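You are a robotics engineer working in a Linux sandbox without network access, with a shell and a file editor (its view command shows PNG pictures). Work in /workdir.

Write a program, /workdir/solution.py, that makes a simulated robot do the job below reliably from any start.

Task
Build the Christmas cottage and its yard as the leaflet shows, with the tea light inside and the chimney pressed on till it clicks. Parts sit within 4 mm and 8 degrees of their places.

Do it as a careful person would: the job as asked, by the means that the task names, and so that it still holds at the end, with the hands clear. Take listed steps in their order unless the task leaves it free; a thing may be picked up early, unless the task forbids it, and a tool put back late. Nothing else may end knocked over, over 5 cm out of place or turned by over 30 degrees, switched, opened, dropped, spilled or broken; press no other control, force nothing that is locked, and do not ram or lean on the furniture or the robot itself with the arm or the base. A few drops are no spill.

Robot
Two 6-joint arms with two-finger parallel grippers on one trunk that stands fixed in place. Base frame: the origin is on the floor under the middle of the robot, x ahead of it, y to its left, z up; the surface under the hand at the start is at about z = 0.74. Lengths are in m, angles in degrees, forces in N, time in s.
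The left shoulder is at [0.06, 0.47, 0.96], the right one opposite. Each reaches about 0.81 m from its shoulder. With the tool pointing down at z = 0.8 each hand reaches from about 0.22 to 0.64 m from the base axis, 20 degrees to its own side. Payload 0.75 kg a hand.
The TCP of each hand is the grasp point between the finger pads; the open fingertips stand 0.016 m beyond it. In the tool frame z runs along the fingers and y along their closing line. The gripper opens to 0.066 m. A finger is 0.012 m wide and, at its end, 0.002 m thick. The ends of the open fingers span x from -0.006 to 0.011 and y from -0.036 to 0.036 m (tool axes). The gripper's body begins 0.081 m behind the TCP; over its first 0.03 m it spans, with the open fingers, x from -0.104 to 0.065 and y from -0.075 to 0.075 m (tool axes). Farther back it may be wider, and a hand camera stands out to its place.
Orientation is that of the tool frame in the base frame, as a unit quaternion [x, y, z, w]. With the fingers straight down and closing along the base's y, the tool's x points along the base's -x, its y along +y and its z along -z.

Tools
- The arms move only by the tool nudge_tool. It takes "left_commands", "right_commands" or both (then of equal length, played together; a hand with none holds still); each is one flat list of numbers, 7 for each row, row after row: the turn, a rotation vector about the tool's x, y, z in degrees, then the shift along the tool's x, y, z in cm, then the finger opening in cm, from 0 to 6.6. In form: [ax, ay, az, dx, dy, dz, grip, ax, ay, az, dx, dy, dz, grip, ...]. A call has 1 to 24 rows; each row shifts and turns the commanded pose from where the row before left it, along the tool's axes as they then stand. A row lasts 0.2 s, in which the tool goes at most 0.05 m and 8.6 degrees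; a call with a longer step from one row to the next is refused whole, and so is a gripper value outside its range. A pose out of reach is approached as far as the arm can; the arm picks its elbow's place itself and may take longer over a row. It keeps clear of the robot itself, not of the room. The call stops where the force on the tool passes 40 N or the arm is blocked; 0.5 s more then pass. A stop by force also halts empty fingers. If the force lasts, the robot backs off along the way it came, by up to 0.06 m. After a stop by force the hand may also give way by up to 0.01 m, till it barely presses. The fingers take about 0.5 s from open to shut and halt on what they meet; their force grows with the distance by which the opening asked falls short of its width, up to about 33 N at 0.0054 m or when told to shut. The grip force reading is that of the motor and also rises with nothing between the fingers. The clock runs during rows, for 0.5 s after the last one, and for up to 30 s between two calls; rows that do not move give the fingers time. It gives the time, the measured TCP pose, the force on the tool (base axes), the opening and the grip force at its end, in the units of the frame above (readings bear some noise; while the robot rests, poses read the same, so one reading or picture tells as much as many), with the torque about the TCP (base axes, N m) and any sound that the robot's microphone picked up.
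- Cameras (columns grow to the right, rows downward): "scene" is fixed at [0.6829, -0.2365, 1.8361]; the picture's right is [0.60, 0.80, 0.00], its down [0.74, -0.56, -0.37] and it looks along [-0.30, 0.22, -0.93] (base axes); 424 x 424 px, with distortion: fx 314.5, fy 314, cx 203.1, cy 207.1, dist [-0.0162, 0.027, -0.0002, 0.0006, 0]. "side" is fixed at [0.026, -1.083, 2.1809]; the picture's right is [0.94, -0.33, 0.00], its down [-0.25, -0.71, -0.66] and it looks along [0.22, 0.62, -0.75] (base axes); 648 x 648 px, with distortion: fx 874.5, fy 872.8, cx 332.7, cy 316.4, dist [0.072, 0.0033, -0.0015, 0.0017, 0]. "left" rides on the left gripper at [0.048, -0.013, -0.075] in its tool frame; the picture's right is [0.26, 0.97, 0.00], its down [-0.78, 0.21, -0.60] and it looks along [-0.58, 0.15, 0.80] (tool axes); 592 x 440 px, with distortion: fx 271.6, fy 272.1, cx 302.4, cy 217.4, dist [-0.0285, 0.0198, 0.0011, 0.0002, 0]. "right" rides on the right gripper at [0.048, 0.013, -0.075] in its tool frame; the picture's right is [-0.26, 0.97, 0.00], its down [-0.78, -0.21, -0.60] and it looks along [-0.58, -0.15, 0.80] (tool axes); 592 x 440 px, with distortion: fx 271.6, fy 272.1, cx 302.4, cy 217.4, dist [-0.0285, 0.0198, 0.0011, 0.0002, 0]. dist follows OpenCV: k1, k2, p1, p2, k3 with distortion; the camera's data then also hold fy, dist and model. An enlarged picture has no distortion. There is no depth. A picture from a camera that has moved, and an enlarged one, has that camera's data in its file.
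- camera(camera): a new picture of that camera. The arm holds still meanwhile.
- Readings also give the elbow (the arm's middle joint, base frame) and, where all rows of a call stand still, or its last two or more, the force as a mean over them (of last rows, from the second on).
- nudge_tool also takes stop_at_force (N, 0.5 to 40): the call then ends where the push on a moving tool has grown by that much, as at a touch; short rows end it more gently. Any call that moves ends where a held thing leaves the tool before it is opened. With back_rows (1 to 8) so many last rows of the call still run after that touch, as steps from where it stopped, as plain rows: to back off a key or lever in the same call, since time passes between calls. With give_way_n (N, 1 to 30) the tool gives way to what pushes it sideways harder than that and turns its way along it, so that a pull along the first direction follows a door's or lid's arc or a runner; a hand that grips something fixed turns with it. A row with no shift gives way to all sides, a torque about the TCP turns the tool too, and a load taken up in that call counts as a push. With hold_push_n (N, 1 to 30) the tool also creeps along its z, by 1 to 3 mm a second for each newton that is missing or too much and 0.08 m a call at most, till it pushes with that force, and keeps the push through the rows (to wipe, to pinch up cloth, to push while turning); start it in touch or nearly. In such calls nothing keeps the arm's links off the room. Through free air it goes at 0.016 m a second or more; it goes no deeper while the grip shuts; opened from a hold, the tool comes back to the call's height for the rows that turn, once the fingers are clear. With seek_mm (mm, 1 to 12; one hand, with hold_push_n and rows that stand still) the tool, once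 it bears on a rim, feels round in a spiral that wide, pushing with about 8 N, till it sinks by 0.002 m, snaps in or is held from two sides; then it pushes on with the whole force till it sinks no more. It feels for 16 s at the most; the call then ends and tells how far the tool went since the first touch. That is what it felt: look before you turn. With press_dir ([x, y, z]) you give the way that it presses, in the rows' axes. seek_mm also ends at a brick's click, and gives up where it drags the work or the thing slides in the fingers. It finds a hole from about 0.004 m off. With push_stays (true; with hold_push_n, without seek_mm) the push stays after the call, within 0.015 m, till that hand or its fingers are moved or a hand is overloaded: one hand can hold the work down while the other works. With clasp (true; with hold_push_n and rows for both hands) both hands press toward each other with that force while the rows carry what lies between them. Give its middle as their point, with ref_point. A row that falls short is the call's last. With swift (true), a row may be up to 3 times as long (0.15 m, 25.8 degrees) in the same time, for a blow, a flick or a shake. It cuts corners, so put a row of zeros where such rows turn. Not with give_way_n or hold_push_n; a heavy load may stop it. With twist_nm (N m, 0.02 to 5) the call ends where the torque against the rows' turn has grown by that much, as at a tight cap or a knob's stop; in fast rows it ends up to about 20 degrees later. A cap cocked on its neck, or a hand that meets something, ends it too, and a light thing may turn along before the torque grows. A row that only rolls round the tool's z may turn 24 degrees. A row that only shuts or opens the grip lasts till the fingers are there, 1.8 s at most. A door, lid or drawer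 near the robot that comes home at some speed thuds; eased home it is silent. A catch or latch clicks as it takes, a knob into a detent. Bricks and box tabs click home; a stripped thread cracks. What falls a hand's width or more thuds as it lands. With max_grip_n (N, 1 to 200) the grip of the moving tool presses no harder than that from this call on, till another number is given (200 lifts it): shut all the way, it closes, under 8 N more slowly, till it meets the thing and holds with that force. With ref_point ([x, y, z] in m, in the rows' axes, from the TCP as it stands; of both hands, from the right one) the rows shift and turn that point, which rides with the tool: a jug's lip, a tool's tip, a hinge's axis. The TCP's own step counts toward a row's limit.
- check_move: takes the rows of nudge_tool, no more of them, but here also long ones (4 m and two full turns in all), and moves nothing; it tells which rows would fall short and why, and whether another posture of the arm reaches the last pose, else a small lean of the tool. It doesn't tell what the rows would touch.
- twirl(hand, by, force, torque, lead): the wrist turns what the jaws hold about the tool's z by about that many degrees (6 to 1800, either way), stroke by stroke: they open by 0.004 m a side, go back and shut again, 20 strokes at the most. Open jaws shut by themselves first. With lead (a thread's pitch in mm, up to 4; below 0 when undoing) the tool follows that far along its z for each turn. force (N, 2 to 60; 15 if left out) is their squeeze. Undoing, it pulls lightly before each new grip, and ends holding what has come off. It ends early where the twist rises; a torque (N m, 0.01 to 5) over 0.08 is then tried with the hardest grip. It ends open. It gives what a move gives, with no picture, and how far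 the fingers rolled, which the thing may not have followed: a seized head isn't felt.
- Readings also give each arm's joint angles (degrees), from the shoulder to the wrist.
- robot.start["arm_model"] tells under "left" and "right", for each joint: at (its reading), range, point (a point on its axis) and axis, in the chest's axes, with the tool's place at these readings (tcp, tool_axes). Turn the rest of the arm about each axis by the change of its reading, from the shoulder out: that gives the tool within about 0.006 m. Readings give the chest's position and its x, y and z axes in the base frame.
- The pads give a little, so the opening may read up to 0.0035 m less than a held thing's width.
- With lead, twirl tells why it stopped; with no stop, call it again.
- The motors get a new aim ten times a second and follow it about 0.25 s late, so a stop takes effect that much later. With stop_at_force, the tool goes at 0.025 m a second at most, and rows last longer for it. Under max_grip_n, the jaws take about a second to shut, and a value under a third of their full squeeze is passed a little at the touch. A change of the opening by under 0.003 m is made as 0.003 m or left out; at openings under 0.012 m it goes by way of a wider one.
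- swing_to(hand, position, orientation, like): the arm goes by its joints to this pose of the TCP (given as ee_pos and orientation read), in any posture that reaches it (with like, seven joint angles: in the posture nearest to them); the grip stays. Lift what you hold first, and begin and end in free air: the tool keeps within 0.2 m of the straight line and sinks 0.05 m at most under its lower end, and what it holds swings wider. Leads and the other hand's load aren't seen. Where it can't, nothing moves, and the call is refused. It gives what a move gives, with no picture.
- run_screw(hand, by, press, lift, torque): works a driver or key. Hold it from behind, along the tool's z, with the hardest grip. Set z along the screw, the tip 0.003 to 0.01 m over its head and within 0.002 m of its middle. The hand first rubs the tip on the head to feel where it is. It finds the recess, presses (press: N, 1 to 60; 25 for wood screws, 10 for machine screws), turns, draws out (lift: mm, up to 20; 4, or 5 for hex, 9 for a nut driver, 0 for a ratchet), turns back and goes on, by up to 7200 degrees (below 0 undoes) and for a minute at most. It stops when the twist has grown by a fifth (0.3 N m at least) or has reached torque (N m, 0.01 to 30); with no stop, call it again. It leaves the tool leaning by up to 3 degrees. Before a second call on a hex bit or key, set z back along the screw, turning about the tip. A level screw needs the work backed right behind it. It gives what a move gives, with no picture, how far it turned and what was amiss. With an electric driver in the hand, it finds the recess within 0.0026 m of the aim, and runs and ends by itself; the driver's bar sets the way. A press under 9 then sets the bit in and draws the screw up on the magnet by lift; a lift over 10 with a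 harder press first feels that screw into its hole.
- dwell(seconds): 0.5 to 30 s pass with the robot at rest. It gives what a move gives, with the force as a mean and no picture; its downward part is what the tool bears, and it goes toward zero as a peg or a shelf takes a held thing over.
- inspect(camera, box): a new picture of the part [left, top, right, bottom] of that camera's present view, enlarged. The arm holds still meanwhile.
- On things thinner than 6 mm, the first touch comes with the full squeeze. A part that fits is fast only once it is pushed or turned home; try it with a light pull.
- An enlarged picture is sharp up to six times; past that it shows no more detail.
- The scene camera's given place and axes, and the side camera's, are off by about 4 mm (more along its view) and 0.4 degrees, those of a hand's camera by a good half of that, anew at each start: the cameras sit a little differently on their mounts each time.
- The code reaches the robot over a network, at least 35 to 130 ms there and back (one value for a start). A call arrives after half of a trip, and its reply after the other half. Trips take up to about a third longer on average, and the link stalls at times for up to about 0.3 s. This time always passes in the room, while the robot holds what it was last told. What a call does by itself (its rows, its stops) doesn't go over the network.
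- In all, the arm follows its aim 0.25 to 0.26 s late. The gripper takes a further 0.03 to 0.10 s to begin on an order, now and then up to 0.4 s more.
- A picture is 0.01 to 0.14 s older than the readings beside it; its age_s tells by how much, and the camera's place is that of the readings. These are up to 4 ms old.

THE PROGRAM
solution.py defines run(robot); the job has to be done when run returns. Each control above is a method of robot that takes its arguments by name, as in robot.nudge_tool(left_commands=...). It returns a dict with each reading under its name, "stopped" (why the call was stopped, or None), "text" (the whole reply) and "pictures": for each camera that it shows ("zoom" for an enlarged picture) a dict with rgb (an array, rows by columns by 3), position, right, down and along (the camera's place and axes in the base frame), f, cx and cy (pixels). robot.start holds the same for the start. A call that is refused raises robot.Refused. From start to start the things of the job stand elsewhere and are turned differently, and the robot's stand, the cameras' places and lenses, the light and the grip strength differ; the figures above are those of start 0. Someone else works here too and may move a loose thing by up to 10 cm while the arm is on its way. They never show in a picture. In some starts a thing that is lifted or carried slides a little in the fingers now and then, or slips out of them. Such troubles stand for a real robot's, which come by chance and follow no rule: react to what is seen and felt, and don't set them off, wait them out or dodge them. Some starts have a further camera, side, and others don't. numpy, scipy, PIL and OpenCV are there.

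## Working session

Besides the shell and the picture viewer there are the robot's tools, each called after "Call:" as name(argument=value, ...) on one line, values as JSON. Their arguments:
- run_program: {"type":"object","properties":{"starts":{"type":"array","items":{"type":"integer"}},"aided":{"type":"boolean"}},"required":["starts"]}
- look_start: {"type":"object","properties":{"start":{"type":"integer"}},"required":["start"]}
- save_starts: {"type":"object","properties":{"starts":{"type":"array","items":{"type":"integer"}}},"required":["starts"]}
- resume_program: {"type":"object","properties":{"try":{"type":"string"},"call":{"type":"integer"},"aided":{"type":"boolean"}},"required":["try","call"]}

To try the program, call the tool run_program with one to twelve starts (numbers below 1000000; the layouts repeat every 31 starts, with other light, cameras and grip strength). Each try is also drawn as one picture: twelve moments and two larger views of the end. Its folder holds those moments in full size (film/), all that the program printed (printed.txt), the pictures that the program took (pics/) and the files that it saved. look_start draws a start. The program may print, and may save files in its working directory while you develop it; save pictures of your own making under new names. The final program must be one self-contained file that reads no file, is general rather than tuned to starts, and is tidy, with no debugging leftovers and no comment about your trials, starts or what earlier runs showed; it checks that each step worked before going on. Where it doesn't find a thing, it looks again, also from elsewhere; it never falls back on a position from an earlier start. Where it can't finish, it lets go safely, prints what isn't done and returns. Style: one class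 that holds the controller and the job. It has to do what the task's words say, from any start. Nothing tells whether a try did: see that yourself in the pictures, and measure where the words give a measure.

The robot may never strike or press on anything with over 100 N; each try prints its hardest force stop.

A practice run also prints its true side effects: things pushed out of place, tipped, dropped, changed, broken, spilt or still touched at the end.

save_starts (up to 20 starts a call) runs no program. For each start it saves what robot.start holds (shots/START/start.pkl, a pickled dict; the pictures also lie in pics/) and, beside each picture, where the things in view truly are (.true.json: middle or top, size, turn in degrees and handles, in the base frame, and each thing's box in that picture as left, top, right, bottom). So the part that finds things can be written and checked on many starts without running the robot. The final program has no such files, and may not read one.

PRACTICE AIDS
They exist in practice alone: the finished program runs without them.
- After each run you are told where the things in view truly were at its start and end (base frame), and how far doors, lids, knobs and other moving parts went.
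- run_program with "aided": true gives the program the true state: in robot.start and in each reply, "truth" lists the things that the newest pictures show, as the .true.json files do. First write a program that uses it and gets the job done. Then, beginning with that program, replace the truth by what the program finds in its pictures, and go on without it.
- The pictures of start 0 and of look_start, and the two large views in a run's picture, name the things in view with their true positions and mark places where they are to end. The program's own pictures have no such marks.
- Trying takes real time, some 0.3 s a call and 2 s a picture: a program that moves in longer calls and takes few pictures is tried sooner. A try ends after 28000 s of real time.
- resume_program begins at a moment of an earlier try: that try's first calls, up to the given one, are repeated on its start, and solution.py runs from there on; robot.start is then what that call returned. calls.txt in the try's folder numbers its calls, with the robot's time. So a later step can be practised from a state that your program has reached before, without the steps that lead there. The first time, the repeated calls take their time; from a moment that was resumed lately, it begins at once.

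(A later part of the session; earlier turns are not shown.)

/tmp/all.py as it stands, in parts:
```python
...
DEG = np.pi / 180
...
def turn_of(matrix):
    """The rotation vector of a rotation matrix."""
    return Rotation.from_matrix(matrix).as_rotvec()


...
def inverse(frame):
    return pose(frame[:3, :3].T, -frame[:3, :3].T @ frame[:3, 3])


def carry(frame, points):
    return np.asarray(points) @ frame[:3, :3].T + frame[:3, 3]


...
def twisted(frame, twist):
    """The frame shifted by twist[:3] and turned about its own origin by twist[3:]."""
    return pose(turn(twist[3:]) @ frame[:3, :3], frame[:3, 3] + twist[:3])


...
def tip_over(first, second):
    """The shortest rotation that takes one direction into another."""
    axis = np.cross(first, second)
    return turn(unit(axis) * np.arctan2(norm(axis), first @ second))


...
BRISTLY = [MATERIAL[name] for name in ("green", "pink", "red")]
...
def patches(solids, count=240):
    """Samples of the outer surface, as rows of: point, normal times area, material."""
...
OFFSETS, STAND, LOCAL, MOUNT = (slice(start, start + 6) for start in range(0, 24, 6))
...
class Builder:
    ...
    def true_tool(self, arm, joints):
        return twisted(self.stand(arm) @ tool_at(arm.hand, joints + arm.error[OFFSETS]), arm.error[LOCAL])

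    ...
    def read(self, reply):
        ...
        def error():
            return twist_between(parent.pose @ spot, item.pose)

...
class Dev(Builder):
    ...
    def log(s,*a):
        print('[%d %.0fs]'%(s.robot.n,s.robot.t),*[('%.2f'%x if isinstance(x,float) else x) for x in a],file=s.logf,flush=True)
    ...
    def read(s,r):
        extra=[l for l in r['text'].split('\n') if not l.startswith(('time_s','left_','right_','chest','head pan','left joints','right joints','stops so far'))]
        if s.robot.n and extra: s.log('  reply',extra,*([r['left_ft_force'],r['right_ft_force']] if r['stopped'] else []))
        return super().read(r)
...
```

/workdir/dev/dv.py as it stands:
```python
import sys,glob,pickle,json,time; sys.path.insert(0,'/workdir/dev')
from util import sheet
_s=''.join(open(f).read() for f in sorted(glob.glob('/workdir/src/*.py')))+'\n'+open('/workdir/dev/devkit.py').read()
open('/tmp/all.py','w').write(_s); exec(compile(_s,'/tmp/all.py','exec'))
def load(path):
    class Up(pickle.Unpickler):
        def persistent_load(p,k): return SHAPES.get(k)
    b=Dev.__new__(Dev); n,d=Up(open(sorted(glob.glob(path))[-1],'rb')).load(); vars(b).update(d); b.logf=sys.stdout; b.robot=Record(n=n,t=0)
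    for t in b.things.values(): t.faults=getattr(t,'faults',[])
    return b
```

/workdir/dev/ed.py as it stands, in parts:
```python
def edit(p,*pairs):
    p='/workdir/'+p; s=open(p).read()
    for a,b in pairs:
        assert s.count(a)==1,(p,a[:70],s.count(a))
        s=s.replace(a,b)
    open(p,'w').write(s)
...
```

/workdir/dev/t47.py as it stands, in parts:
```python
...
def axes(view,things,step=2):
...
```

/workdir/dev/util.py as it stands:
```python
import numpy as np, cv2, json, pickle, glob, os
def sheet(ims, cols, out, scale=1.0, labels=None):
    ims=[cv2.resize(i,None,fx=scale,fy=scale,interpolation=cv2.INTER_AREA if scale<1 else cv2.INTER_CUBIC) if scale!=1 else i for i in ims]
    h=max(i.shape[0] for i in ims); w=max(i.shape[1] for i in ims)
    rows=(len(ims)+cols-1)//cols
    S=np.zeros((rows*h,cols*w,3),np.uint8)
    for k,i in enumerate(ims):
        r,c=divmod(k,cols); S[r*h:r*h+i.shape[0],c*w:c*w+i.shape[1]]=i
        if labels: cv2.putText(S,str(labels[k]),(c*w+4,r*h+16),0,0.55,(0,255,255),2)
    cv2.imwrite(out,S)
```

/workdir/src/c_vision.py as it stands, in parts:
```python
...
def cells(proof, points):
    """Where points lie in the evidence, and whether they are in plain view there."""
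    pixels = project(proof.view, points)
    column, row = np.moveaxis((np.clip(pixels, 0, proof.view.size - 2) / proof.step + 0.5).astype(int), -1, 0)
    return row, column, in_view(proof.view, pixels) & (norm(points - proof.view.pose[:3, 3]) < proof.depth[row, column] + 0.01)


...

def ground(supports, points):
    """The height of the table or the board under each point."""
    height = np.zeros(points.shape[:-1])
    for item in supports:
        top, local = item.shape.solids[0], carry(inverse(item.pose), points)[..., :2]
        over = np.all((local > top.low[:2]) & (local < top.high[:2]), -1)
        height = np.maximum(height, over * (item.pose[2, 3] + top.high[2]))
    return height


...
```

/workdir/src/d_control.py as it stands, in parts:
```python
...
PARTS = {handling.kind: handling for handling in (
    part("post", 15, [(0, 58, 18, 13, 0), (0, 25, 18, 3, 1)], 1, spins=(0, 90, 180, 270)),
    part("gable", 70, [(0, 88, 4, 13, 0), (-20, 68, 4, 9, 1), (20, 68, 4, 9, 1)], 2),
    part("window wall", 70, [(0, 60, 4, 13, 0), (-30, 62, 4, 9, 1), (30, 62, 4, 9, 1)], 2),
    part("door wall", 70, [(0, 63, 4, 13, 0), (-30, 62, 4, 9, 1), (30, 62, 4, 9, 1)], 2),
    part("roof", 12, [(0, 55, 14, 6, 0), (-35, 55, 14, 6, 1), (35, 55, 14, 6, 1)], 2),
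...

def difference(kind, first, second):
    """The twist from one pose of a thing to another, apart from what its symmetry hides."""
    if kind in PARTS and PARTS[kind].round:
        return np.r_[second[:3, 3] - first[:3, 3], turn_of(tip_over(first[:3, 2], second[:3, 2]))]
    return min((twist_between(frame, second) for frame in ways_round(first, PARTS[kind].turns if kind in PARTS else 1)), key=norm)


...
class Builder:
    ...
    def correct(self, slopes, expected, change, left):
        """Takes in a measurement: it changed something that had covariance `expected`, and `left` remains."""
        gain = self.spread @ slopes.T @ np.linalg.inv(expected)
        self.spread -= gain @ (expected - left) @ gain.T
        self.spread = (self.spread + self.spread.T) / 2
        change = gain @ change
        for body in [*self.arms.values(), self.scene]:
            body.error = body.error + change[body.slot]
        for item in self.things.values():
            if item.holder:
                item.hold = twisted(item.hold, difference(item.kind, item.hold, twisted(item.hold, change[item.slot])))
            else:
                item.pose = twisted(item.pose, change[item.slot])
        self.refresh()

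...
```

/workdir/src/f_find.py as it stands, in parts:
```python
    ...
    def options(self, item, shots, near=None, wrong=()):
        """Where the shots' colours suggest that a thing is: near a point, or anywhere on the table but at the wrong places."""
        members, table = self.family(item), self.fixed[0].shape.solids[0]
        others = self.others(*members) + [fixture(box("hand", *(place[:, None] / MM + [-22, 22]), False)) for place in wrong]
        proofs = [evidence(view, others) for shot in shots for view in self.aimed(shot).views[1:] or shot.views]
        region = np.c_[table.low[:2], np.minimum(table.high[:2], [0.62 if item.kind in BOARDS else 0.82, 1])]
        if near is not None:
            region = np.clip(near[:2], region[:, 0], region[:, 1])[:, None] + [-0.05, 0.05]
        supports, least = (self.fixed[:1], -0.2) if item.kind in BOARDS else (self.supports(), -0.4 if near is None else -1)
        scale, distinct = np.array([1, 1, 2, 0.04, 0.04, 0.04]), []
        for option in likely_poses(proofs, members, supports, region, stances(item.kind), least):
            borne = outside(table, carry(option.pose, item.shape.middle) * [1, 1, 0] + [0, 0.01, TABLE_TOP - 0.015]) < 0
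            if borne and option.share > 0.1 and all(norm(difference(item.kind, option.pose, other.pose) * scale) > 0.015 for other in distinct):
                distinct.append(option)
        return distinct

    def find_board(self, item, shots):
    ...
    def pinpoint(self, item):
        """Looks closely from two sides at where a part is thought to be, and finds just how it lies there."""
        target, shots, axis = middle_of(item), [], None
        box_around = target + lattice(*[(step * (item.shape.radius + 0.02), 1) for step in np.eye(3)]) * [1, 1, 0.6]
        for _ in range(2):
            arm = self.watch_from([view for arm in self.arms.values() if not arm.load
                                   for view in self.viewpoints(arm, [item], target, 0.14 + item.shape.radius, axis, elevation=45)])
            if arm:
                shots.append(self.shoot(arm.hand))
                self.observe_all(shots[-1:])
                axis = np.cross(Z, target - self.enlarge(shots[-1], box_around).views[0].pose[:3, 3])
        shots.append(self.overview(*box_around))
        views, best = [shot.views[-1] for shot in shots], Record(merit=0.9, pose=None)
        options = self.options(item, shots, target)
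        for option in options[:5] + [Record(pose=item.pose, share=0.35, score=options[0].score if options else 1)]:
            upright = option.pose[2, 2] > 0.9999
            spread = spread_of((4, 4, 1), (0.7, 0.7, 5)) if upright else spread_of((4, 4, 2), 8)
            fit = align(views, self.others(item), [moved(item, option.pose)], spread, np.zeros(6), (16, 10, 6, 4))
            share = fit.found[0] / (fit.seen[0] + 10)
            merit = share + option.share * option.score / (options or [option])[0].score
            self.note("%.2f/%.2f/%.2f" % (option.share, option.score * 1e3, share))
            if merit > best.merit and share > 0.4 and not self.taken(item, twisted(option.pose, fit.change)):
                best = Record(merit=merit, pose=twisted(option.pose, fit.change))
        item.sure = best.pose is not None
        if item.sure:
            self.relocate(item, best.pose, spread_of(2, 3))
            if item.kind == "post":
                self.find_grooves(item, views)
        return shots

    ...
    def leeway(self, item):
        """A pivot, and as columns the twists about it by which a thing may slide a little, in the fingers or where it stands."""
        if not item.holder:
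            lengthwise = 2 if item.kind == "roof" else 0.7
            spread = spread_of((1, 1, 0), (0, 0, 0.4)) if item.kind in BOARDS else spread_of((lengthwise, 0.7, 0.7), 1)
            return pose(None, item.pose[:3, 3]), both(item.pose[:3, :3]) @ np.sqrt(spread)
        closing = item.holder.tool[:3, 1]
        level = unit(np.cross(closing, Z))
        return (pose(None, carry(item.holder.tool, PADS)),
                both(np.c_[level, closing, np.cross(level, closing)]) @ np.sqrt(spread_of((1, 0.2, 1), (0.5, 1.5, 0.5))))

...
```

```bash
cd /workdir && dev/show /tmp/a.png 1 330 runs/032_start47/see/046.jpg runs/032_start47/see/047.jpg && dev/show /tmp/b.png 3 330 runs/032_start47/see/052.jpg runs/032_start47/see/053.jpg runs/032_start47/see/062.jpg; dev/lr 32 47 175 800 130 | grep -v "see#\|seek#\|hover\|touch\|lower \|doubt" | awk 'NR%4==1 || /PLAN|TROUB|=====|ASIDE|closed|RESULT/' | head -90
```

```text
[182 309s] press [ 0.13  0.39 14.9   0.09 -0.2  -0.24] 4
[207 339s] press [ 1.91 -2.19 14.95 -0.24 -0.29 -0.05] 4
[237 377s] press [-1.97  2.07 15.99 -0.05 -0.05 -0.14] 4
[244 388s] TROUBLE the post 2 doesn't go in
[244 388s] PLAN post 2 0.0s start left 26/r0 0.00 end left 26/r0 0.39  = 0.4
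[257 399s] press [ 0.75 -0.3  13.58 -0.02 -0.06 -0.09] 4
[273 419s] press [ 0.77 -0.08 14.13 -0.07 -0.45 -0.24] 4
[296 448s] press [ 0.06  1.49 14.03 -0.05 -0.37 -0.13] 4
[326 485s] press [ 0.69 -0.89 13.72  0.47 -0.3  -0.4 ] 4
[342 506s] TROUBLE the post 2 doesn't go in
[342 506s] PLAN post 2 0.0s start left 25/r0 0.00 end left 25/r0 0.27  = 0.3
[362 527s] press [ 0.29  1.18 13.75  0.22 -0.23 -0.24] 4
[378 547s] press [ 0.72  1.45 14.31  0.16 -0.26 -0.15] 4
[408 584s] press [-2.1  -1.93 15.78 -0.08 -0.    0.01] 4
[438 622s] press [ 1.24 -0.36 14.15 -0.15 -0.25 -0.13] 4
[439 624s] TROUBLE the post 2 doesn't go in
[439 624s] PLAN post 2 0.0s start left 20/r0 0.00 end left 20/r0 0.08  = 0.1
[458 644s] press [ 0.52  0.3  13.82  0.07 -0.05 -0.17] 4
[483 673s] press [ 0.58 -0.97 12.29 -0.06 -0.23  0.12] 10
[513 711s] press [ 1.22  1.47 15.4  -0.3  -0.2  -0.19] 4
[534 741s] TROUBLE the post 2 doesn't go in
[534 741s] PLAN post 2 0.0s start left 19/r0 0.00 end left 19/r0 0.07  = 0.1
[554 763s] press [ 0.74  0.93 14.    0.04 -0.31 -0.12] 4
[579 791s] press [ 0.53 -1.32 11.92 -0.14 -0.27  0.16] 10
[594 807s] lowered [ 1.13 -2.18  7.21 -0.84  0.59  1.31]
[624 845s] press [ 0.38 -1.62 15.09  0.24 -0.12 -0.14] 4
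[639 864s] TROUBLE the post 2 doesn't go in
[639 864s] ===== post 3 1026s real
[639 864s] ASIDE post 2
[639 864s] PLAN post 2 7.6s start left 22/r0 0.00 end right 105/r1 0.03 meet 105/r1 0.6 = 6.4
[650 887s] closed post 2 17.20 18.00 [-0.52 -0.   -0.4  -0.   -0.02 -0.  ]
[656 890s] passed post 2
[656 890s] PLAN post 2 0.0s start right 105/r1 0.00 end right 105/r1 0.03  = 0.8
[666 905s] PLAN post 3 0.3s start left 29/r0 0.13 end left 29/r0 0.43  = 0.7
[674 918s] closed post 3 16.80 18.00 [ 0.2   0.   -0.41  0.    0.01  0.  ]
[676 921s] PLAN post 3 0.0s start left 30/r0 0.00 end left 30/r0 0.41  = 0.6
[700 955s] RESULT post 3 [-0.07  0.23 -0.32 -0.4  -0.15  1.54]
[700 955s] ===== post 4 1123s real
[700 955s] PLAN post 4 0.1s start left 10/r0 0.02 end left 10/r0 0.02  = 0.1
[708 971s] closed post 4 17.20 18.00 [ 0.65  0.    0.18 -0.    0.06 -0.  ]
[710 974s] PLAN post 4 0.0s start left 10/r0 0.00 end left 10/r0 0.02  = 0.0
[726 1006s] press [ 0.63  0.   13.98 -0.15 -0.08  0.15] 4
[741 1019s] RESULT post 4 [ 0.34  0.07  0.27  0.13 -0.55  1.25]
[741 1019s] ===== post 2 1186s real
[741 1019s] PLAN post 2 2.8s start right 105/r1 0.22 end left 20/r0 0.08 meet 20/r0 0.4 = 5.8
[750 1041s] closed post 2 17.20 18.00 [ 0.21 -0.   -0.63  0.    0.02  0.  ]
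[752 1044s] PLAN post 2 1.3s start right 105/r1 0.00 end left 20/r0 0.06 meet 20/r0 0.5 = 5.6
[770 1074s] closed post 2 17.20 18.00 [-1.32 -0.   -1.26  0.   -0.14 -0.  ]
[776 1078s] PLAN post 2 0.0s start left 19/r0 0.00 end left 19/r0 0.07  = 0.1
[797 1116s] press [ 0.11  1.33  9.36  0.27 -0.38 -0.32] 4
```

View /tmp/a.png

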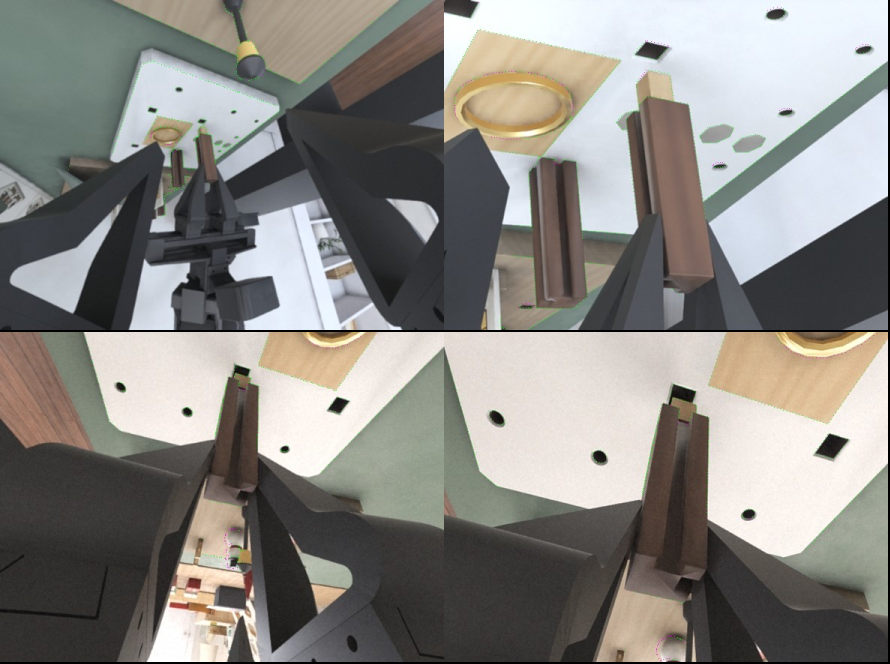

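View /tmp/b.png

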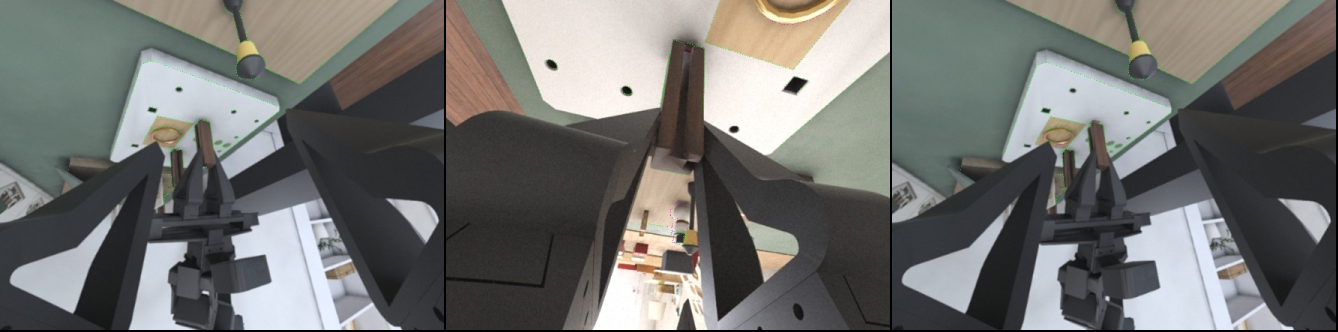

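```bash
cd /workdir && cat > dev/t62.py <<'E'
from dv import *
import re
for f in sorted(glob.glob('/workdir/runs/032_start47/cp_trouble_*'))[1:]:
    b=load(f); it=b.things['post 2']
    if it.holder: print(f[-12:],'closing axis in post frame (deg)',np.degrees(inverse(it.hold)[:3,1]),'err',it.holder.error[OFFSETS]/DEG,it.holder.error[MOUNT]*U)
for f in sorted(glob.glob('/workdir/runs/03[02]_start*/log.txt')):
    t=open(f).read(); out=[]
    for m in re.finditer(r'===== post (\d)(.*?)RESULT post \d \[(.*?)\]',t,re.S):
        lo=re.findall(r'lowered \[(.*?)\]',m[2]); out.append('%d: %4.1f>%4.1f'%(m[2].count('touch'),float(lo[-1].split()[5]),float(m[3].split()[5])))
    print(f.split('/')[3],*out,sep=' | ')
E
cd dev; python t62.py; ls ../runs/032_start47 | head -20; tail -c 1500 ../runs/032_start47/printed.txt
```

```text
uble_244.pkl closing axis in post frame (deg) [57.26 -1.84 -0.5 ] err [-1.46 -0.14 -0.64  4.19 -4.01  2.73] [-4.26 -0.09  1.14  0.17  0.07  0.05]
uble_342.pkl closing axis in post frame (deg) [57.27 -1.54 -0.55] err [-1.44 -0.11 -0.67  4.12 -4.03  2.74] [-4.25 -0.14  1.12  0.16  0.07  0.04]
uble_439.pkl closing axis in post frame (deg) [57.27 -1.53 -0.87] err [-1.45 -0.1  -0.72  4.06 -4.02  2.75] [-4.26 -0.15  1.11  0.16  0.07  0.03]
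uble_534.pkl closing axis in post frame (deg) [57.27 -1.42 -0.73] err [-1.45 -0.07 -0.77  4.01 -4.01  2.75] [-4.28 -0.12  1.12  0.15  0.07  0.03]
uble_639.pkl closing axis in post frame (deg) [57.26 -2.02 -0.38] err [-1.47 -0.04 -0.86  3.92 -3.94  2.74] [-4.29 -0.11  1.13  0.15  0.07  0.03]
030_start16 | 2:  0.2> 1.5 | 1: -0.2> 0.8 | 1: -0.1> 1.3 | 1:  0.3> 1.6
030_start17 | 2:  0.4> 1.5 | 2:  0.3>-0.7 | 4:  0.0> 0.9 | 2:  0.1> 0.4
030_start18 | 2: -0.1> 0.7 | 1: -0.2> 1.5 | 1:  0.1> 0.7 | 1:  0.1> 0.9
030_start19 | 1:  0.0>-0.2 | 1:  0.1>-0.0 | 4:  0.2>-0.0 | 1:  0.1> 0.6
030_start20 | 1: -0.0>-0.3 | 7:  0.2> 2.0 | 1:  0.2>-0.5 | 2:  0.1> 0.6
030_start21 | 1:  0.3> 0.7 | 4:  0.4>-0.5 | 1:  0.3>-0.1 | 1:  0.3> 1.0
030_start22 | 1:  0.1>-0.0 | 1:  0.4> 0.9 | 1:  0.1>-0.6 | 4:  0.1> 1.0
030_start23 | 2: -0.1> 0.5 | 1:  0.3> 2.1 | 3: -0.2>-0.3 | 5:  0.0> 0.8
032_start16 | 4: -0.1> 1.2 | 3:  0.2>-0.5 | 1: -0.1> 0.4 | 2:  0.1> 0.5
032_start19 | 2:  0.2> 1.7 | 1:  0.1> 0.0 | 1: -0.1>-0.4 | 1:  0.3> 0.7
032_start20 | 1:  0.0>-0.2 | 3: -0.0> 0.5 | 1: -0.1>-0.9 | 1:  0.1> 0.6
032_start21 | 3: -0.1> 0.3 | 1: -0.2>-1.4 | 1:  0.2>-0.1 | 1:  0.4> 1.1
032_start47 | 1:  0.2> 2.6 | 61:  0.3> 1.5 | 2:  0.4> 1.2 | 2: -0.1> 1.4
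032_start50 | 1:  0.4>-0.0 | 1:  0.2> 1.1 | 1: -0.1> 0.5 | 1: -0.1>-0.1
032_start54 | 2:  0.2> 0.7 | 1:  0.2> 0.7 | 1: -0.1>-0.5 | 2:  0.2> 0.9
032_start7 | 1:  0.1> 0.1 | 2:  0.1> 2.1 | 1:  0.0>-0.3 | 2: -0.1> 0.4
calls.txt
cp_chimney_1105.pkl
cp_doorwall_1017.pkl
cp_drag_74.pkl
cp_end_1474.pkl
cp_fence1_1418.pkl
cp_fence2_1457.pkl
cp_finish_1469.pkl
cp_gable1_886.pkl
cp_gable2_924.pkl
cp_greentree_1165.pkl
cp_lamp_1327.pkl
cp_pinktree_1220.pkl
cp_post1_110.pkl
cp_post2_806.pkl
cp_post3_700.pkl
cp_post4_741.pkl
cp_redtree_1255.pkl
cp_roof_1066.pkl
cp_snowman_1292.pkl
The cottage and its yard are built.
```

```bash
cd /workdir && cat dev/ed.py && python - <<'E'
import sys; sys.path.insert(0,'dev')
from ed import *
edit('src/d_control.py',
('''def difference(kind, first, second):
    """The twist from one pose of a thing to another, apart from what its symmetry hides."""
    if kind in PARTS and PARTS[kind].round:
        return np.r_[second[:3, 3] - first[:3, 3], turn_of(tip_over(first[:3, 2], second[:3, 2]))]
''','''def tipping(first, second):
    """The twist from one pose to another, apart from any turn about their z axes."""
    return np.r_[second[:3, 3] - first[:3, 3], turn_of(tip_over(first[:3, 2], second[:3, 2]))]


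def difference(kind, first, second):
    """The twist from one pose of a thing to another, apart from what its symmetry hides."""
    if kind in PARTS and PARTS[kind].round:
        return tipping(first, second)
'''),
('''            if item.holder:
                item.hold = twisted(item.hold, difference(item.kind, item.hold, twisted(item.hold, change[item.slot])))
            else:
                item.pose = twisted(item.pose, change[item.slot])
''','''            if not item.holder:
                item.pose = twisted(item.pose, change[item.slot])
            elif PARTS[item.kind].round or item.kind == "post":   # the flat pads tell a post's turn better than pictures do
                item.hold = twisted(item.hold, tipping(item.hold, twisted(item.hold, change[item.slot])))
            else:
                item.hold = twisted(item.hold, change[item.slot])
'''))
edit('src/c_vision.py',
('''def ground(supports, points):''','''def mistaken(proofs, model, frame):
    """Whether a tree, were it there, would have another tree's colour."""
    crown, gains = model.patches[np.isin(model.patches[:, 6], BRISTLY)], np.zeros(len(BRISTLY))
    for proof in proofs:
        row, column, plain = cells(proof, carry(frame, crown[:, :3]))
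        gains += proof.gain[row[plain], column[plain]][:, BRISTLY].sum(0, dtype=float)
    return gains.any() and BRISTLY[gains.argmax()] != crown[0, 6]


def ground(supports, points):'''),
('''** 2)



# ---''','''** 2)


# ---'''))
edit('src/f_find.py',
('''                distinct.append(option)
        return distinct
''','''                distinct.append(option)
        return [option for option in distinct if near is None or not mistaken(proofs, item.shape, option.pose)]
'''),
('''        options = self.options(item, shots, target)
        for option in options[:5] + [Record(pose=item.pose, share=0.35, score=options[0].score if options else 1)]:
''','''        options = self.options(item, shots, target)[:5]
        if "tree" not in item.kind:                           # the other parts can be told by their edges alone
            options.append(Record(pose=item.pose, share=0.35, score=options[0].score if options else 1))
        for option in options:
'''),
('(options or [option])[0].score','options[0].score'))
E
grep -h "HOME\|SLIDE\|  home" runs/032_start{7,16,19,20,21,47,50,54}/log.txt | cut -c1-130 | head -40; grep "REVIEW\|=====" runs/032_start19/log.txt | tail -42 | cut -c1-100 | grep -i "roof\|chim\|==="; grep -h -B3 -A5 "the held" runs/032_start54/log.txt | cut -c1-250
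```

```text
def edit(p,*pairs):
    p='/workdir/'+p; s=open(p).read()
    for a,b in pairs:
        assert s.count(a)==1,(p,a[:70],s.count(a))
        s=s.replace(a,b)
    open(p,'w').write(s)
def between(p,start,end,new):
    p='/workdir/'+p; s=open(p).read(); i=s.index(start); j=s.index(end,i+1) if end else len(s)
    open(p,'w').write(s[:i]+new+s[j:])
[558 970s] HOME [-0.14  0.32 -0.01 -0.1   0.06 -0.22] [-0.25  0.14  1.27 -0.53 -0.27  0.  ]
[571 986s] SLIDE [-0.47 -5.2   0.  ] [-0.3   0.26 -0.74  0.21 -0.06  0.24]
[575 990s] HOME [ 0.02 -4.02 -0.1  -0.09  0.06 -0.27] [-0.3   0.07  1.27 -0.43 -0.52  0.  ]
[586 1005s] SLIDE [-0.04  4.03  0.  ] [ 0.34 -1.15 -1.5   0.04  0.1   0.01]
[590 1009s] HOME [ 0.18 -0.63 -0.34 -0.09 -0.01 -0.4 ] [-0.36  0.06  1.28 -0.41 -0.52  0.  ]
[571 962s] HOME [-0.4  -1.5  -0.23 -0.22 -0.04  0.06] [-0.19 -0.43  1.31 -0.44  0.71 -0.  ]
[580 979s] SLIDE [ 0.21 -3.57  0.  ] [ 0.42  0.3  -0.19  0.1   0.06  0.03]
[584 982s] HOME [-0.04 -3.29 -0.09 -0.04  0.02 -0.09] [-0.2  -0.26  0.86  0.35 -0.47  0.  ]
[596 1012s] SLIDE [ 0.11  3.45 -0.  ] [-0.47  0.12 -0.2   0.16  0.29 -0.05]
[600 1015s] HOME [ 0.01  0.2  -0.47 -0.05  0.05 -0.51] [-0.14  0.42  0.63 -0.71 -0.03  0.  ]
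[576 951s] HOME [-0.85  0.76  0.1   0.05 -0.18  0.11] [ 0.02 -0.06  0.86  0.26  0.44  0.  ]
[590 978s] SLIDE [ 1.42 -5.81  0.  ] [ 0.04 -0.43  3.08 -0.05  0.16 -0.13]
[594 981s] HOME [ 0.07 -1.01 -0.05  0.03  0.12 -0.65] [-0.18  0.1   0.88 -0.3  -0.47  0.  ]
[992 1735s] SLIDE [-0.98  2.3   0.  ] [ 0.3  -0.56 -0.79 -0.11  0.03 -0.01]
[996 1738s] HOME [ 0.52 -0.29 -0.21 -0.14  0.17 -0.18] [-0.22 -0.14  0.95 -0.15 -0.48  0.  ]
[624 1030s] HOME [-0.05  0.81 -0.31  0.14 -0.1   0.16] [ 0.07 -0.06  1.15 -0.55  0.26 -0.  ]
[635 1050s] SLIDE [ 0.01 -5.89  0.  ] [-0.3  -0.57 -0.21 -0.09 -0.22 -0.15]
[639 1053s] HOME [ 0.06 -3.93 -0.03  0.06 -0.13  0.24] [-0.2  -0.02  0.77  0.03 -0.61 -0.  ]
[649 1069s] SLIDE [ 0.04  4.05 -0.  ] [ 0.22  0.2  -0.54 -0.08 -0.06  0.19]
[653 1073s] HOME [-0.45 -1.12 -0.1   0.13  0.07 -0.05] [-0.12  0.38  0.47 -0.98 -0.13  0.  ]
[566 946s] HOME [-0.52 -2.9  -0.19  0.18 -0.04  0.24] [-0.16 -0.28  1.4  -0.94  0.69  0.  ]
[576 964s] SLIDE [0.52 2.79 0.  ] [ 0.54 -0.    0.31 -0.12 -0.11 -0.02]
[580 968s] HOME [-0.15 -0.13 -0.24  0.05 -0.    0.38] [-0.52 -0.01  1.46 -0.06 -0.7  -0.  ]
[775 1275s] HOME [ 0.03 -0.1  -0.06  0.07 -0.22  0.28] [ 0.06 -0.17  0.97  0.33  0.58  0.  ]
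[787 1294s] SLIDE [ 0.64 -4.95  0.  ] [ 0.29 -0.55  2.09 -0.01  0.01  0.09]
[791 1297s] HOME [ 0.01 -3.44 -0.29 -0.05  0.09  0.32] [-0.36  0.02  1.23 -0.13 -0.36  0.  ]
[802 1312s] SLIDE [-0.1   3.54  0.  ] [ 0.86 -0.64  1.09 -0.22 -0.13  0.  ]
[806 1315s] HOME [-0.24 -1.18 -0.53  0.05  0.09 -0.13] [-0.4   0.63  1.58 -0.62 -0.34  0.  ]
[573 993s] HOME [ 0.21  0.83 -0.3   0.23 -0.11  0.23] [ 0.25 -0.01  1.24 -0.72  0.01 -0.  ]
[584 1013s] SLIDE [-0.91 -5.87  0.  ] [0.32 0.16 0.28 0.07 0.01 0.25]
[588 1017s] HOME [-0.66 -3.43 -0.1  -0.01 -0.02 -0.21] [-0.24  0.04  0.84 -0.13 -0.59  0.  ]
[602 1048s] SLIDE [0.85 3.25 0.  ] [-0.01 -0.09 -0.24 -0.1  -0.05  0.03]
[606 1052s] HOME [-0.31  0.17 -0.42  0.03 -0.04 -0.42] [-0.19 -0.44  1.01  0.6  -0.38  0.  ]
[849 1468s] ===== lamp 1785s real
[883 1532s] ===== fence 1 1867s real
[927 1611s] ===== fence 2 1974s real
[964 1668s] ===== review
[976 1703s] REVIEW roof 0.98 [ 0.85 -2.23 -0.98 -0.13  1.35 -0.5 ]
[976 1703s] REVIEW chimney 0.97 [-0.11 -0.5   0.39 -0.05 -0.87  0.  ]
[976 1703s] ===== roof 2052s real
[996 1738s] ===== review
[1005 1761s] REVIEW roof 0.98 [ 0.95 -0.19 -1.01 -0.1   1.23 -0.22]
[1005 1761s] REVIEW chimney 1.00 [-0.76 -0.57  0.69  0.06 -1.24  0.  ]
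[84 181s] drag [0.51 0.01 0.76] [-0.13  0.01  0.  ]
[87 195s]   see#38 r sur 0.5 base:291/309(0.4) 
[91 200s] ring 46.20
[92 204s]   reply ['stopped in row 17 (right hand): the held thing left the tool; the commanded pose is now the measured one'] [-1.9, 0.8, -1.5] [-1.0, -1.3, -1.6]
[95 208s]   doubt
[95 208s]   see#39 r sur 0.6 ~rack:32/32(0.5) !base:0.00
[95 208s]   seek#40 base 0.25>0.27
[95 208s] TROUBLE the base is not where it was expected
[97 212s]   doubt
```

```bash
cd /workdir && cat src/e_plan.py
```

```text
    # ------------------------------------------------------------ planning ways

    def partner(self, arm):
        return next(other for other in self.arms.values() if other is not arm)

    def strain(self, arm, tool):
        """How awkward a posture is: infinite where the arm can't take it."""
        joints = self.joints_to(arm, tool)
        if joints is None or np.any(joints < JOINT_LOW + 6 * DEG) or np.any(joints > JOINT_HIGH - 6 * DEG):
            return np.inf
        _, _, elbow, roll, wrist, _ = joints / DEG
        if elbow < 26 or wrist < 12 or abs(roll) > 120:
            return np.inf
        return (max(55 - elbow, 0) / 20) ** 2 + (max(35 - wrist, 0) / 20) ** 2

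    def bulk(self, arm, tool):
        """The arm with its load, were its tool there."""
        load = [thing(arm.load.kind, tool @ arm.load.hold)] if arm.load else []
        return arm_things(arm.hand, tool, max(arm.opening, arm.grip)) + load

    def obstacles(self, arm):
        other = self.partner(arm)
        return self.others(arm.load) + arm_things(other.hand, other.tool, other.opening)

    def passable(self, arm, path, margin):
        """Whether a path keeps a margin from everything; near its ends the margin is less."""
        obstacles, tools = self.obstacles(arm), [self.true_tool(arm, joints) for joints in path]
        gone = np.cumsum([0] + [norm(twist_between(*pair) * [1, 1, 1, 0.12, 0.12, 0.12]) for pair in zip(tools, tools[1:])])
        ends = [max(gap(self.bulk(arm, tool), obstacles, margin), 0) - 3 * MM for tool in (tools[0], tools[-1])]
        needed = np.minimum(margin, np.minimum(ends[0] + 8 * margin * gone, ends[1] + 8 * margin * (gone[-1] - gone)))
        return all(gap(self.bulk(arm, tool), obstacles, need) >= need for tool, need in zip(tools, needed) if need > 0)

    def raised(self, arm, path, height):
        """A path led on up to a height, drawn in toward the shoulder as far as the reach demands."""
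        tool, path = self.true_tool(arm, path[-1]), list(path)
        inward = unit((shoulder(arm.hand) - tool[:3, 3]) * [1, 1, 0])
        while tool[2, 3] < height:
            options = [shifted(tool, 0.02 * Z + inward * step) for step in np.arange(0, 0.05, 0.004)]
            tool = next((option for option in options if self.strain(arm, option) < np.inf), None)
            if tool is None:
                break
            path.append(self.joints_to(arm, tool))
        return path

    def exits(self, arm, tool, margin):
        """Short straight paths from a pose to where the arm can rise freely; the last of them stays where it is."""
        for shift in [0 * Z] + [distance * way for distance in (0.03, 0.06, 0.1) for way in (-tool[:3, 2], -X, X, -Y, Y)]:
            stages = [shifted(tool, share * shift) for share in np.linspace(0, 1, 1 + round(norm(shift) / 0.01))]
            if all(self.strain(arm, stage) < np.inf for stage in stages[1:]):
                path = [self.joints_to(arm, stage) for stage in stages]
                if self.passable(arm, self.raised(arm, path, stages[-1][2, 3] + 0.09), margin):
                    yield path
        yield [self.joints_to(arm, tool)]

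    def route(self, arm, goal, margin):
        """A free path of the joints to a pose of the tool, or None."""
        def joined(first, second):
            for detour, height in product(([], [self.joints_to(arm, self.rest_pose(arm))]), (0, 0.88, 0.93, 0.98, 1.03, 1.08)):
                path, last = self.raised(arm, first, height), self.raised(arm, second, height)[::-1]
                for joints in detour + last[:1]:
                    span = joints - path[-1]
                    count = int(max(norm(span[:3]) / (3 * DEG), norm(span[3:]) / (6 * DEG))) + 1
                    path += [path[-1] + span * (index + 1) / count for index in range(count)]
                if self.passable(arm, path + last[1:], margin):
                    return path[1:] + last[1:]
            return None

        path = joined([arm.joints], [self.joints_to(arm, goal)])
        for ends in () if path else product(islice(self.exits(arm, arm.tool, margin), 2), islice(self.exits(arm, goal, margin), 1)):
            path = path or joined(*ends)
        return path

    def rest_pose(self, arm):
        return pose(DOWN, [0.25, 0.36 * SIDE[arm.hand], 1.04])

    def travel(self, arm, goal, alone=False, room=()):
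        """Takes the tool to a pose. The other arm makes way if it is near the path, or near these further poses."""
        if self.joints_to(arm, goal) is None:
            raise Trouble("a place is out of reach")
        other = self.partner(arm)
        path = self.route(arm, goal, 0.025)
        if not alone and (not path or any(gap(self.bulk(arm, tool), self.bulk(other, other.tool), 0.03) < 0.03
                                          for tool in (goal, *room))):
            if not self.withdraw(other) and self.withdraw(arm):
                self.withdraw(other)
            path = self.route(arm, goal, 0.025)
        for margin in (0.02, 0.012, 0.005):
            path = path or self.route(arm, goal, margin)
        if not path:
            raise Trouble("there is no free way")
        if self.follow(arm, path, rest=2)["stopped"]:
            raise Trouble("the arm was stopped on its way")

    def withdraw(self, arm):
        """Takes an arm out of the way; tells whether that worked."""
        with suppress(Trouble):
            self.travel(arm, self.rest_pose(arm), alone=True)
            return True
        return False

    def settle(self, arm, goal, slack, tries=4):
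        """Corrects the tool till its pads are within some slack of their goal."""
        for _ in range(tries):
            error = lever(arm.tool[:3, :3] @ PADS) @ twist_between(arm.tool, goal)
            if norm(error[:3]) < slack and norm(error[3:]) < 1.5 * DEG:
                break
            self.move(arm, goal)

    def viewpoints(self, arm, items, target, distance, axis=None, busy=(), elevation=35):
        """Poses from which a hand sees some things, if it can be along a level axis, each with its cost."""
        rows = np.vstack([np.c_[carry(item.pose, item.shape.patches[::4, :3]), item.shape.patches[::4, 3:6] @ item.pose[:3, :3].T]
                          for item in items])
        choices, views = [], []
        for azimuth in range(0, 360, 15):
            askew = 0 if axis is None else 2 * (1 - abs(turn(Z * azimuth * DEG)[:, 0] @ unit(axis * [1, 1, 0])))
            for slope in (25, 35, 47, 60):
                for scale in (1, 1.3, 1.6, 2):
                    tool = eye_pose(arm, target, distance * scale, slope, azimuth)
                    choices.append((self.strain(arm, tool) + askew + ((slope - elevation) / 35) ** 2 + 2 * (scale - 1), tool))
        others = self.others(*map(self.things.get, {item.name for item in items})) + list(busy)
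        for cost, tool in sorted(choices, key=lambda choice: choice[0]):
            if cost >= min([view.cost + 1.5 for view in views] + [12]):
                break
            if gap(arm_things(arm.hand, tool, WIDE), others + items, 0.03) >= 0.03:
                eye = (tool @ arm.lens)[:3, 3]
                rays = rows[:, :3] - eye
                weight = np.maximum(-(unit(rays) * rows[:, 3:]).sum(1), 0) / (0.02 + norm(rows[:, :3] - target))
                hidden = np.average(cast(others, eye, unit(rays))[0] < norm(rays) - 2 * MM, weights=weight + 1e-12)
                views.append(Record(arm=arm, tool=tool, cost=cost + 6 * hidden))
        return views

    def watch_from(self, views, alone=False):
        """Takes a hand to the best of these viewpoints to which there is a way. Gives its arm, or None."""
        for view in sorted(views, key=lambda view: view.cost)[:8]:
            if not alone or self.route(view.arm, view.tool, 0.02):
                view.arm.grip = WIDE
                self.travel(view.arm, view.tool, alone)
                return view.arm
        return None

    # ------------------------------------------------------------ planning grips

    def held_grip(self, item):
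        return altered(item.grip, pose=inverse(item.hold))

    def easiest(self, arm, item, frames, grip, rise, bound=np.inf):
        """Of several poses of a part, the one that is easiest to reach with this grip, as a link of a plan, or None.

        Where the open fingers have no room, a narrower opening is tried.
        """
        obstacles, best = self.others(item), None
        tools = [(frame, frame @ grip.pose) for frame in frames]
        choices = [(self.strain(arm, tool) + (1 + tool[2, 2]) + 4 * tool[2, 1] ** 2, frame, tool)
                   for frame, tool in tools if tool[2, 2] < (0.2 if item.holder else 0.05) and abs(tool[2, 1]) < 0.5]
        for effort, frame, tool in sorted(choices, key=lambda choice: choice[0]):
            if effort >= bound:
                break
            effort += self.strain(arm, shifted(tool, rise * Z))
            for cost, opening in ((effort, grip.opening), (effort + 1, grip.width + 9 * MM), (effort + 4, grip.width + 4.5 * MM)):
                for height in (0.003 if item.holder else 0, 0.015, 0.04):
                    if cost < bound:
                        pieces = arm_things(arm.hand, shifted(tool, height * Z), opening)
                        far = gap(pieces[2:], obstacles + [moved(item, frame)], 0.03)
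                        near = min(gap(pieces[:2], obstacles, 0.007), 2 * gap(pieces[:2], [moved(item, frame)], 0.004)) if far > 0.008 else 0
                        cost += (1 - near / 0.007) ** 2 + 2 * (1 - far / 0.03) ** 2 if near > 0.001 else np.inf
                if cost < bound:
                    bound, best = cost, Record(arm=arm, grip=grip, frame=frame, opening=opening, cost=cost)
        return best

    def free_places(self, item, around, margin):
        """Upright poses of a part on level ground and away from other things, those nearest to a point first."""
        table, supports = self.fixed[0].shape.solids[0], self.supports()
        places, rim = TABLE_GRID[::4, ::4].reshape(-1, 3), item.shape.radius + margin / 2
        places = places[np.all((places > table.low + rim)[:, :2] & (places < table.high - rim)[:, :2], 1)]
        heights = ground(supports, places[:, None] + lattice((X, 1), (Y, 1)) * item.shape.radius)
        places = np.c_[places[:, :2], heights[:, 0]][np.ptp(heights, axis=1) < MM]
        for place in places[np.argsort(norm(places[:, :2] - around[:2]))]:
            probe = [moved(item, pose(None, place + (0.004 - item.shape.skin[:, 2].min()) * Z))]
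            if gap(probe, supports, 0.003) >= 0.003 and gap(probe, self.others(item, *supports), margin) >= margin:
                yield shifted(probe[0].pose, -0.004 * Z)

    def stopovers(self, item):
        """Where a part can be stood to be taken anew, on level ground or in a free hole: what bears it, and its pose."""
        if item.kind in FLAT_FOOTED:
            spots = [carry(self.things["base"].pose, -0.06 * Y), [0.3, -0.05], [0.3, 0.05], [0.42, 0], [0.36, -0.25], [0.36, 0.25]]
            return [(None, frame) for around in spots for frame in islice(self.free_places(item, np.array(around), 0.02), 1)]
        holes = [(self.things[name], self.things[name].pose @ flat(*spot)) for name, spots in
                 (("base", YARD_HOLES), ("board", BOARD_HOLES)) for spot in spots.values() if item.kind in spots]
        return [(board, frame) for board, frame in holes if norm(frame[:3, 3] - item.pose[:3, 3]) > 0.01
                and gap([moved(item, frame)], self.others(item, board, self.fixed[0]), 0.005) >= 0.005]

    def meeting(self, item, giver, taker):
        """How one hand can pass a part to the other: the cost, the part's pose and both grips, or None."""
        def hand(link, grip, back, opening):
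            pieces = arm_things(link.arm.hand, backed(grip, back), opening)
            return pieces[:3] + pieces[4:]

        second, choices = taker.grip.pose, []
        for spin in range(0, 360, 30 if PARTS[item.kind].round else 360):
            first = flat(0, 0, 0, spin) @ giver.grip.pose
            room = 0.015 * (first[:3, 2] @ second[:3, 2] < 0.55)
            for back in (0, 0.015, 0.035):
                if room > 0.004:
                    room = gap(hand(giver, first, 0, giver.grip.width), hand(taker, second, back, taker.grip.opening), room)
                if room > 0.004:
                    room = gap(hand(giver, first, back, giver.grip.opening), hand(taker, second, 0, taker.grip.width), room)
            if room > 0.004:
                choices.append((4 * (1 - room / 0.015) ** 2, first))
        best, obstacles = None, self.others(item)
        for cramp, first in sorted(choices, key=lambda choice: choice[0])[:3]:
            pairs = ((giver.arm, first), (taker.arm, second))
            merit = sum(ATTITUDES @ grip[:3, 2] @ [0.25, -0.5 * SIDE[arm.hand], -0.83] for arm, grip in pairs)
            for attitude in ATTITUDES[np.argsort(-merit)[:25]]:
                for place in ((0.33, 0, 1.0), (0.28, 0, 0.93), (0.4, 0, 1.05), (0.33, -0.15, 0.98), (0.33, 0.15, 1.02)):
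                    frame = pose(attitude, place - attitude @ item.shape.middle)
                    cost = cramp + sum(self.strain(arm, backed(frame @ grip, back)) for arm, grip in pairs for back in (0, 0.06))
                    if cost < (best.cost - 0.1 if best else np.inf):
                        bodies = [arm_things(arm.hand, frame @ grip, WIDE) for arm, grip in pairs]
                        if (gap(bodies[0] + bodies[1] + [moved(item, frame)], obstacles, 0.03) >= 0.03
                                and gap(bodies[0][2:], bodies[1][2:], 0.025) >= 0.025):
                            best = Record(cost=cost, frame=frame, hold=inverse(first), grip=taker.grip)
        return best

    def plan(self, item, goals, rise, final=True):
        """The next step in taking a part to one of some poses, or None.

        That is one grip for the whole way, or the first of some grips by the hands in turn, or a grip with which
        the part is stood somewhere else and taken anew. A hold that is gentle or has failed counts as worse.
        Unless the goal is final, any last grip will do.
        """
        def risk(grip):
            return (10 / grip.squeeze) ** 2 + 1.5 * item.faults.count(grip.rank)

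        kind, arms, care = PARTS[item.kind], list(self.arms.values()), 1 if final else 0.1
        grips = sorted((altered(grip, cost=grip.cost + risk(grip)) for grip in kind.grips), key=lambda grip: grip.cost)
        held = item.holder and Record(arm=item.holder, cost=0, grip=self.held_grip(item))
        choices = [(arm, grip) for grip in grips for arm in arms]
        source = Record(frames=ways_round(item.pose, kind.turns if kind.round else 1), rise=0.04, links={})
        goal, meetings = Record(frames=goals, rise=rise, links={}), {}

        def link(place, arm, grip):
            if held and place is source:
                return held
            if (arm.hand, id(grip)) not in place.links:
                place.links[arm.hand, id(grip)] = self.easiest(arm, item, place.frames, grip, place.rise, 12)
            return place.links[arm.hand, id(grip)]

        def direct(first, second, weight, best):
            for arm, grip in [(held.arm, held.grip)] if held and first is source else choices:
                cost = weight * grip.cost
                start = cost < best.cost and link(first, arm, grip)
                end = start and cost + start.cost < best.cost and link(second, arm, grip)
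                if end and cost + start.cost + end.cost < best.cost:
                    best = Record(start=start, end=end, meeting=None, stopover=False, cost=cost + start.cost + end.cost)
            return best

        def passing(giver, taker):
            if (id(giver), id(taker)) not in meetings:
                meetings[id(giver), id(taker)] = self.meeting(item, giver, taker)
            return meetings[id(giver), id(taker)]

        best = direct(source, goal, care, Record(start=None, cost=np.inf))
        if best.start and (held or best.cost < HANDOVER_COST + 1):
            return best
        starts = [held] if held else list(filter(None, (link(source, *choice) for choice in choices)))
        ends = list(filter(None, (link(goal, arm, grip) for arm, grip in choices if starts and care * grip.cost < 6)))
        for board, frame in self.stopovers(item) if ends and final else ():
            stop, toll = Record(frames=ways_round(frame, 12), rise=0.04, links={}), STOPOVER_COST + 2 * bool(board)
            there = direct(source, stop, 1 if board else 0.2, Record(start=None, cost=best.cost - toll))
            onward = there.start and direct(stop, goal, care, Record(start=None, cost=best.cost - toll - there.cost))
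            if onward and onward.start:
                best = altered(there, stopover=True, board=board, cost=toll + there.cost + onward.cost)
        chains = [(start, end) for start in starts for end in ends if start.arm is not end.arm]
        aids = {arm.hand: [Record(arm=self.partner(arm), grip=grip) for grip in grips if abs(grip.pose[2, 2]) < 0.6]
                for arm in arms}
        chains += [(start, aid, end) for start in sorted(starts, key=lambda start: start.cost + risk(start.grip))[:14]
                   for end in sorted((end for end in ends if end.arm is start.arm), key=lambda end: end.cost + end.grip.cost)[:3]
                   for aid in aids[start.arm.hand]]
        costs = [links[0].cost + sum(HANDOVER_COST + risk(giver.grip) for giver in links[:-1]) + links[-1].cost
                 + care * links[-1].grip.cost for links in chains]
        for cost, links in sorted(zip(costs, chains), key=lambda chain: chain[0]):
            if cost > best.cost - (0.5 if len(links) == 2 else 3) or len(meetings) > 3000:
                break
            for giver, taker in zip(links, links[1:]):
                cost = cost + passing(giver, taker).cost if cost < best.cost and passing(giver, taker) else np.inf
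            if cost < best.cost:
                best = Record(start=links[0], end=links[-1], meeting=passing(*links[:2]), stopover=False, cost=cost)
        return best if best.start else None
```

```bash
cd /workdir && cat > dev/t63.py <<'E'
from dv import *
import re
for d in sorted(glob.glob('/workdir/runs/03[02]_start*')):
    t=open(d+'/log.txt').read(); b=load(d+'/cp_end_*')
    for m in re.finditer(r'\[(\d+) \d+s\] ring (\S+)',t):
        n=int(m[1])+1
        for h,before,aims,aim,j,o,st,k in b.moves:
            if k==n:
                a=b.arms[h]; T0,T1=b.true_tool(a,before[1]),b.true_tool(a,j); tip=lambda T:carry(T,[.003,0,.017])*1e3
                print(d[-11:],h,m[2],len(aims),'tip',tip(T0).round(1),tip(T1).round(1),'z axis',T0[:3,2],'y',T0[:3,1],(st or '')[:17])
E
cd dev; python t63.py
```

```text
030_start16 right 46.40 10 tip [479.    8.6 763. ] [414.2  17.7 763.4] z axis [ 0.02  0.5  -0.86] y [-1.    0.03  0.  ] 
030_start17 left 46.40 12 tip [531.7  80.1 762.3] [447.1  78.8 762.7] z axis [ 0.04 -0.25 -0.97] y [ 0.99  0.16 -0.  ] 
030_start18 right 46.50 10 tip [451.5 -26.7 761.3] [425.6  34.3 761.8] z axis [ 0.23  0.12 -0.97] y [-0.44  0.9   0.  ] 
030_start19 right 46.30 18 tip [556.7   3.9 762.7] [470.5  22.1 768.7] z axis [ 0.31  0.39 -0.87] y [-0.78  0.63  0.  ] stopped in row 13
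030_start19 right 46.40 12 tip [492.7  17.4 762.7] [413.1  42.  762.9] z axis [ 0.19  0.46 -0.87] y [-0.92  0.39  0.  ] 
030_start20 left 46.50 15 tip [557.   72.6 763.2] [451.3  39.  763.6] z axis [ 0.1  -0.49 -0.87] y [ 0.98  0.2  -0.  ] 
030_start21 right 46.20 10 tip [479.4  14.2 764.1] [412.   23.2 763.8] z axis [ 0.12  0.49 -0.86] y [-0.97  0.23  0.  ] 
030_start22 left 46.40 13 tip [540.8  16.3 762.8] [445.8  41.8 763.2] z axis [ 0.13 -0.48 -0.87] y [ 0.96  0.27 -0.  ] 
030_start23 right 46.50 16 tip [540.5   8.7 763.9] [412.7  18.4 763.3] z axis [ 0.19  0.47 -0.86] y [-0.93  0.37  0.  ] 
032_start16 right 46.40 10 tip [476.   10.  762.9] [408.3  15.4 763.1] z axis [ 0.01  0.5  -0.87] y [-1.    0.03  0.  ] 
032_start19 right 46.30 18 tip [556.4   5.  763.5] [445.7  30.2 764.5] z axis [ 0.31  0.39 -0.87] y [-0.78  0.63  0.  ] stopped in row 14
032_start19 right 46.40 12 tip [491.1  15.3 763.2] [414.6  44.2 763.5] z axis [ 0.2   0.46 -0.86] y [-0.92  0.4  -0.  ] 
032_start20 left 46.50 20 tip [613.   61.5 764.5] [449.2  43.7 764.9] z axis [ 0.19 -0.69 -0.7 ] y [ 0.96  0.27 -0.  ] 
032_start21 right 46.20 11 tip [483.6   8.4 763.1] [412.9  18.5 763. ] z axis [-0.02  0.51 -0.86] y [-1.   -0.02  0.01] 
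032_start47 right 46.40 10 tip [474.6  14.  762.9] [409.9  17.5 763.6] z axis [ 0.01  0.51 -0.86] y [-1.    0.02 -0.  ] 
032_start50 right 46.20 18 tip [554.3   5.2 762.7] [446.7  29.7 763. ] z axis [ 0.31  0.4  -0.86] y [-0.79  0.62  0.  ] stopped in row 14
032_start50 right 46.50 12 tip [489.8  15.7 762.9] [413.9  43.4 763.2] z axis [ 0.2   0.46 -0.86] y [-0.92  0.39 -0.  ] 
032_start54 right 46.20 16 tip [542.5   6.6 763.4] [405.7  20.5 766.9] z axis [ 0.19  0.47 -0.86] y [-0.92  0.38 -0.  ] stopped in row 17
032_start54 left 46.20 7 tip [452.6  10.  761.8] [411.9  17.6 762.3] z axis [-0.04 -0.26 -0.96] y [ 0.99 -0.14 -0.  ] 
/032_start7 left 46.40 18 tip [560.6  12.8 764.6] [406.2  33.3 770.2] z axis [ 0.12 -0.7  -0.71] y [ 0.99  0.17 -0.  ] stopped in row 19
```

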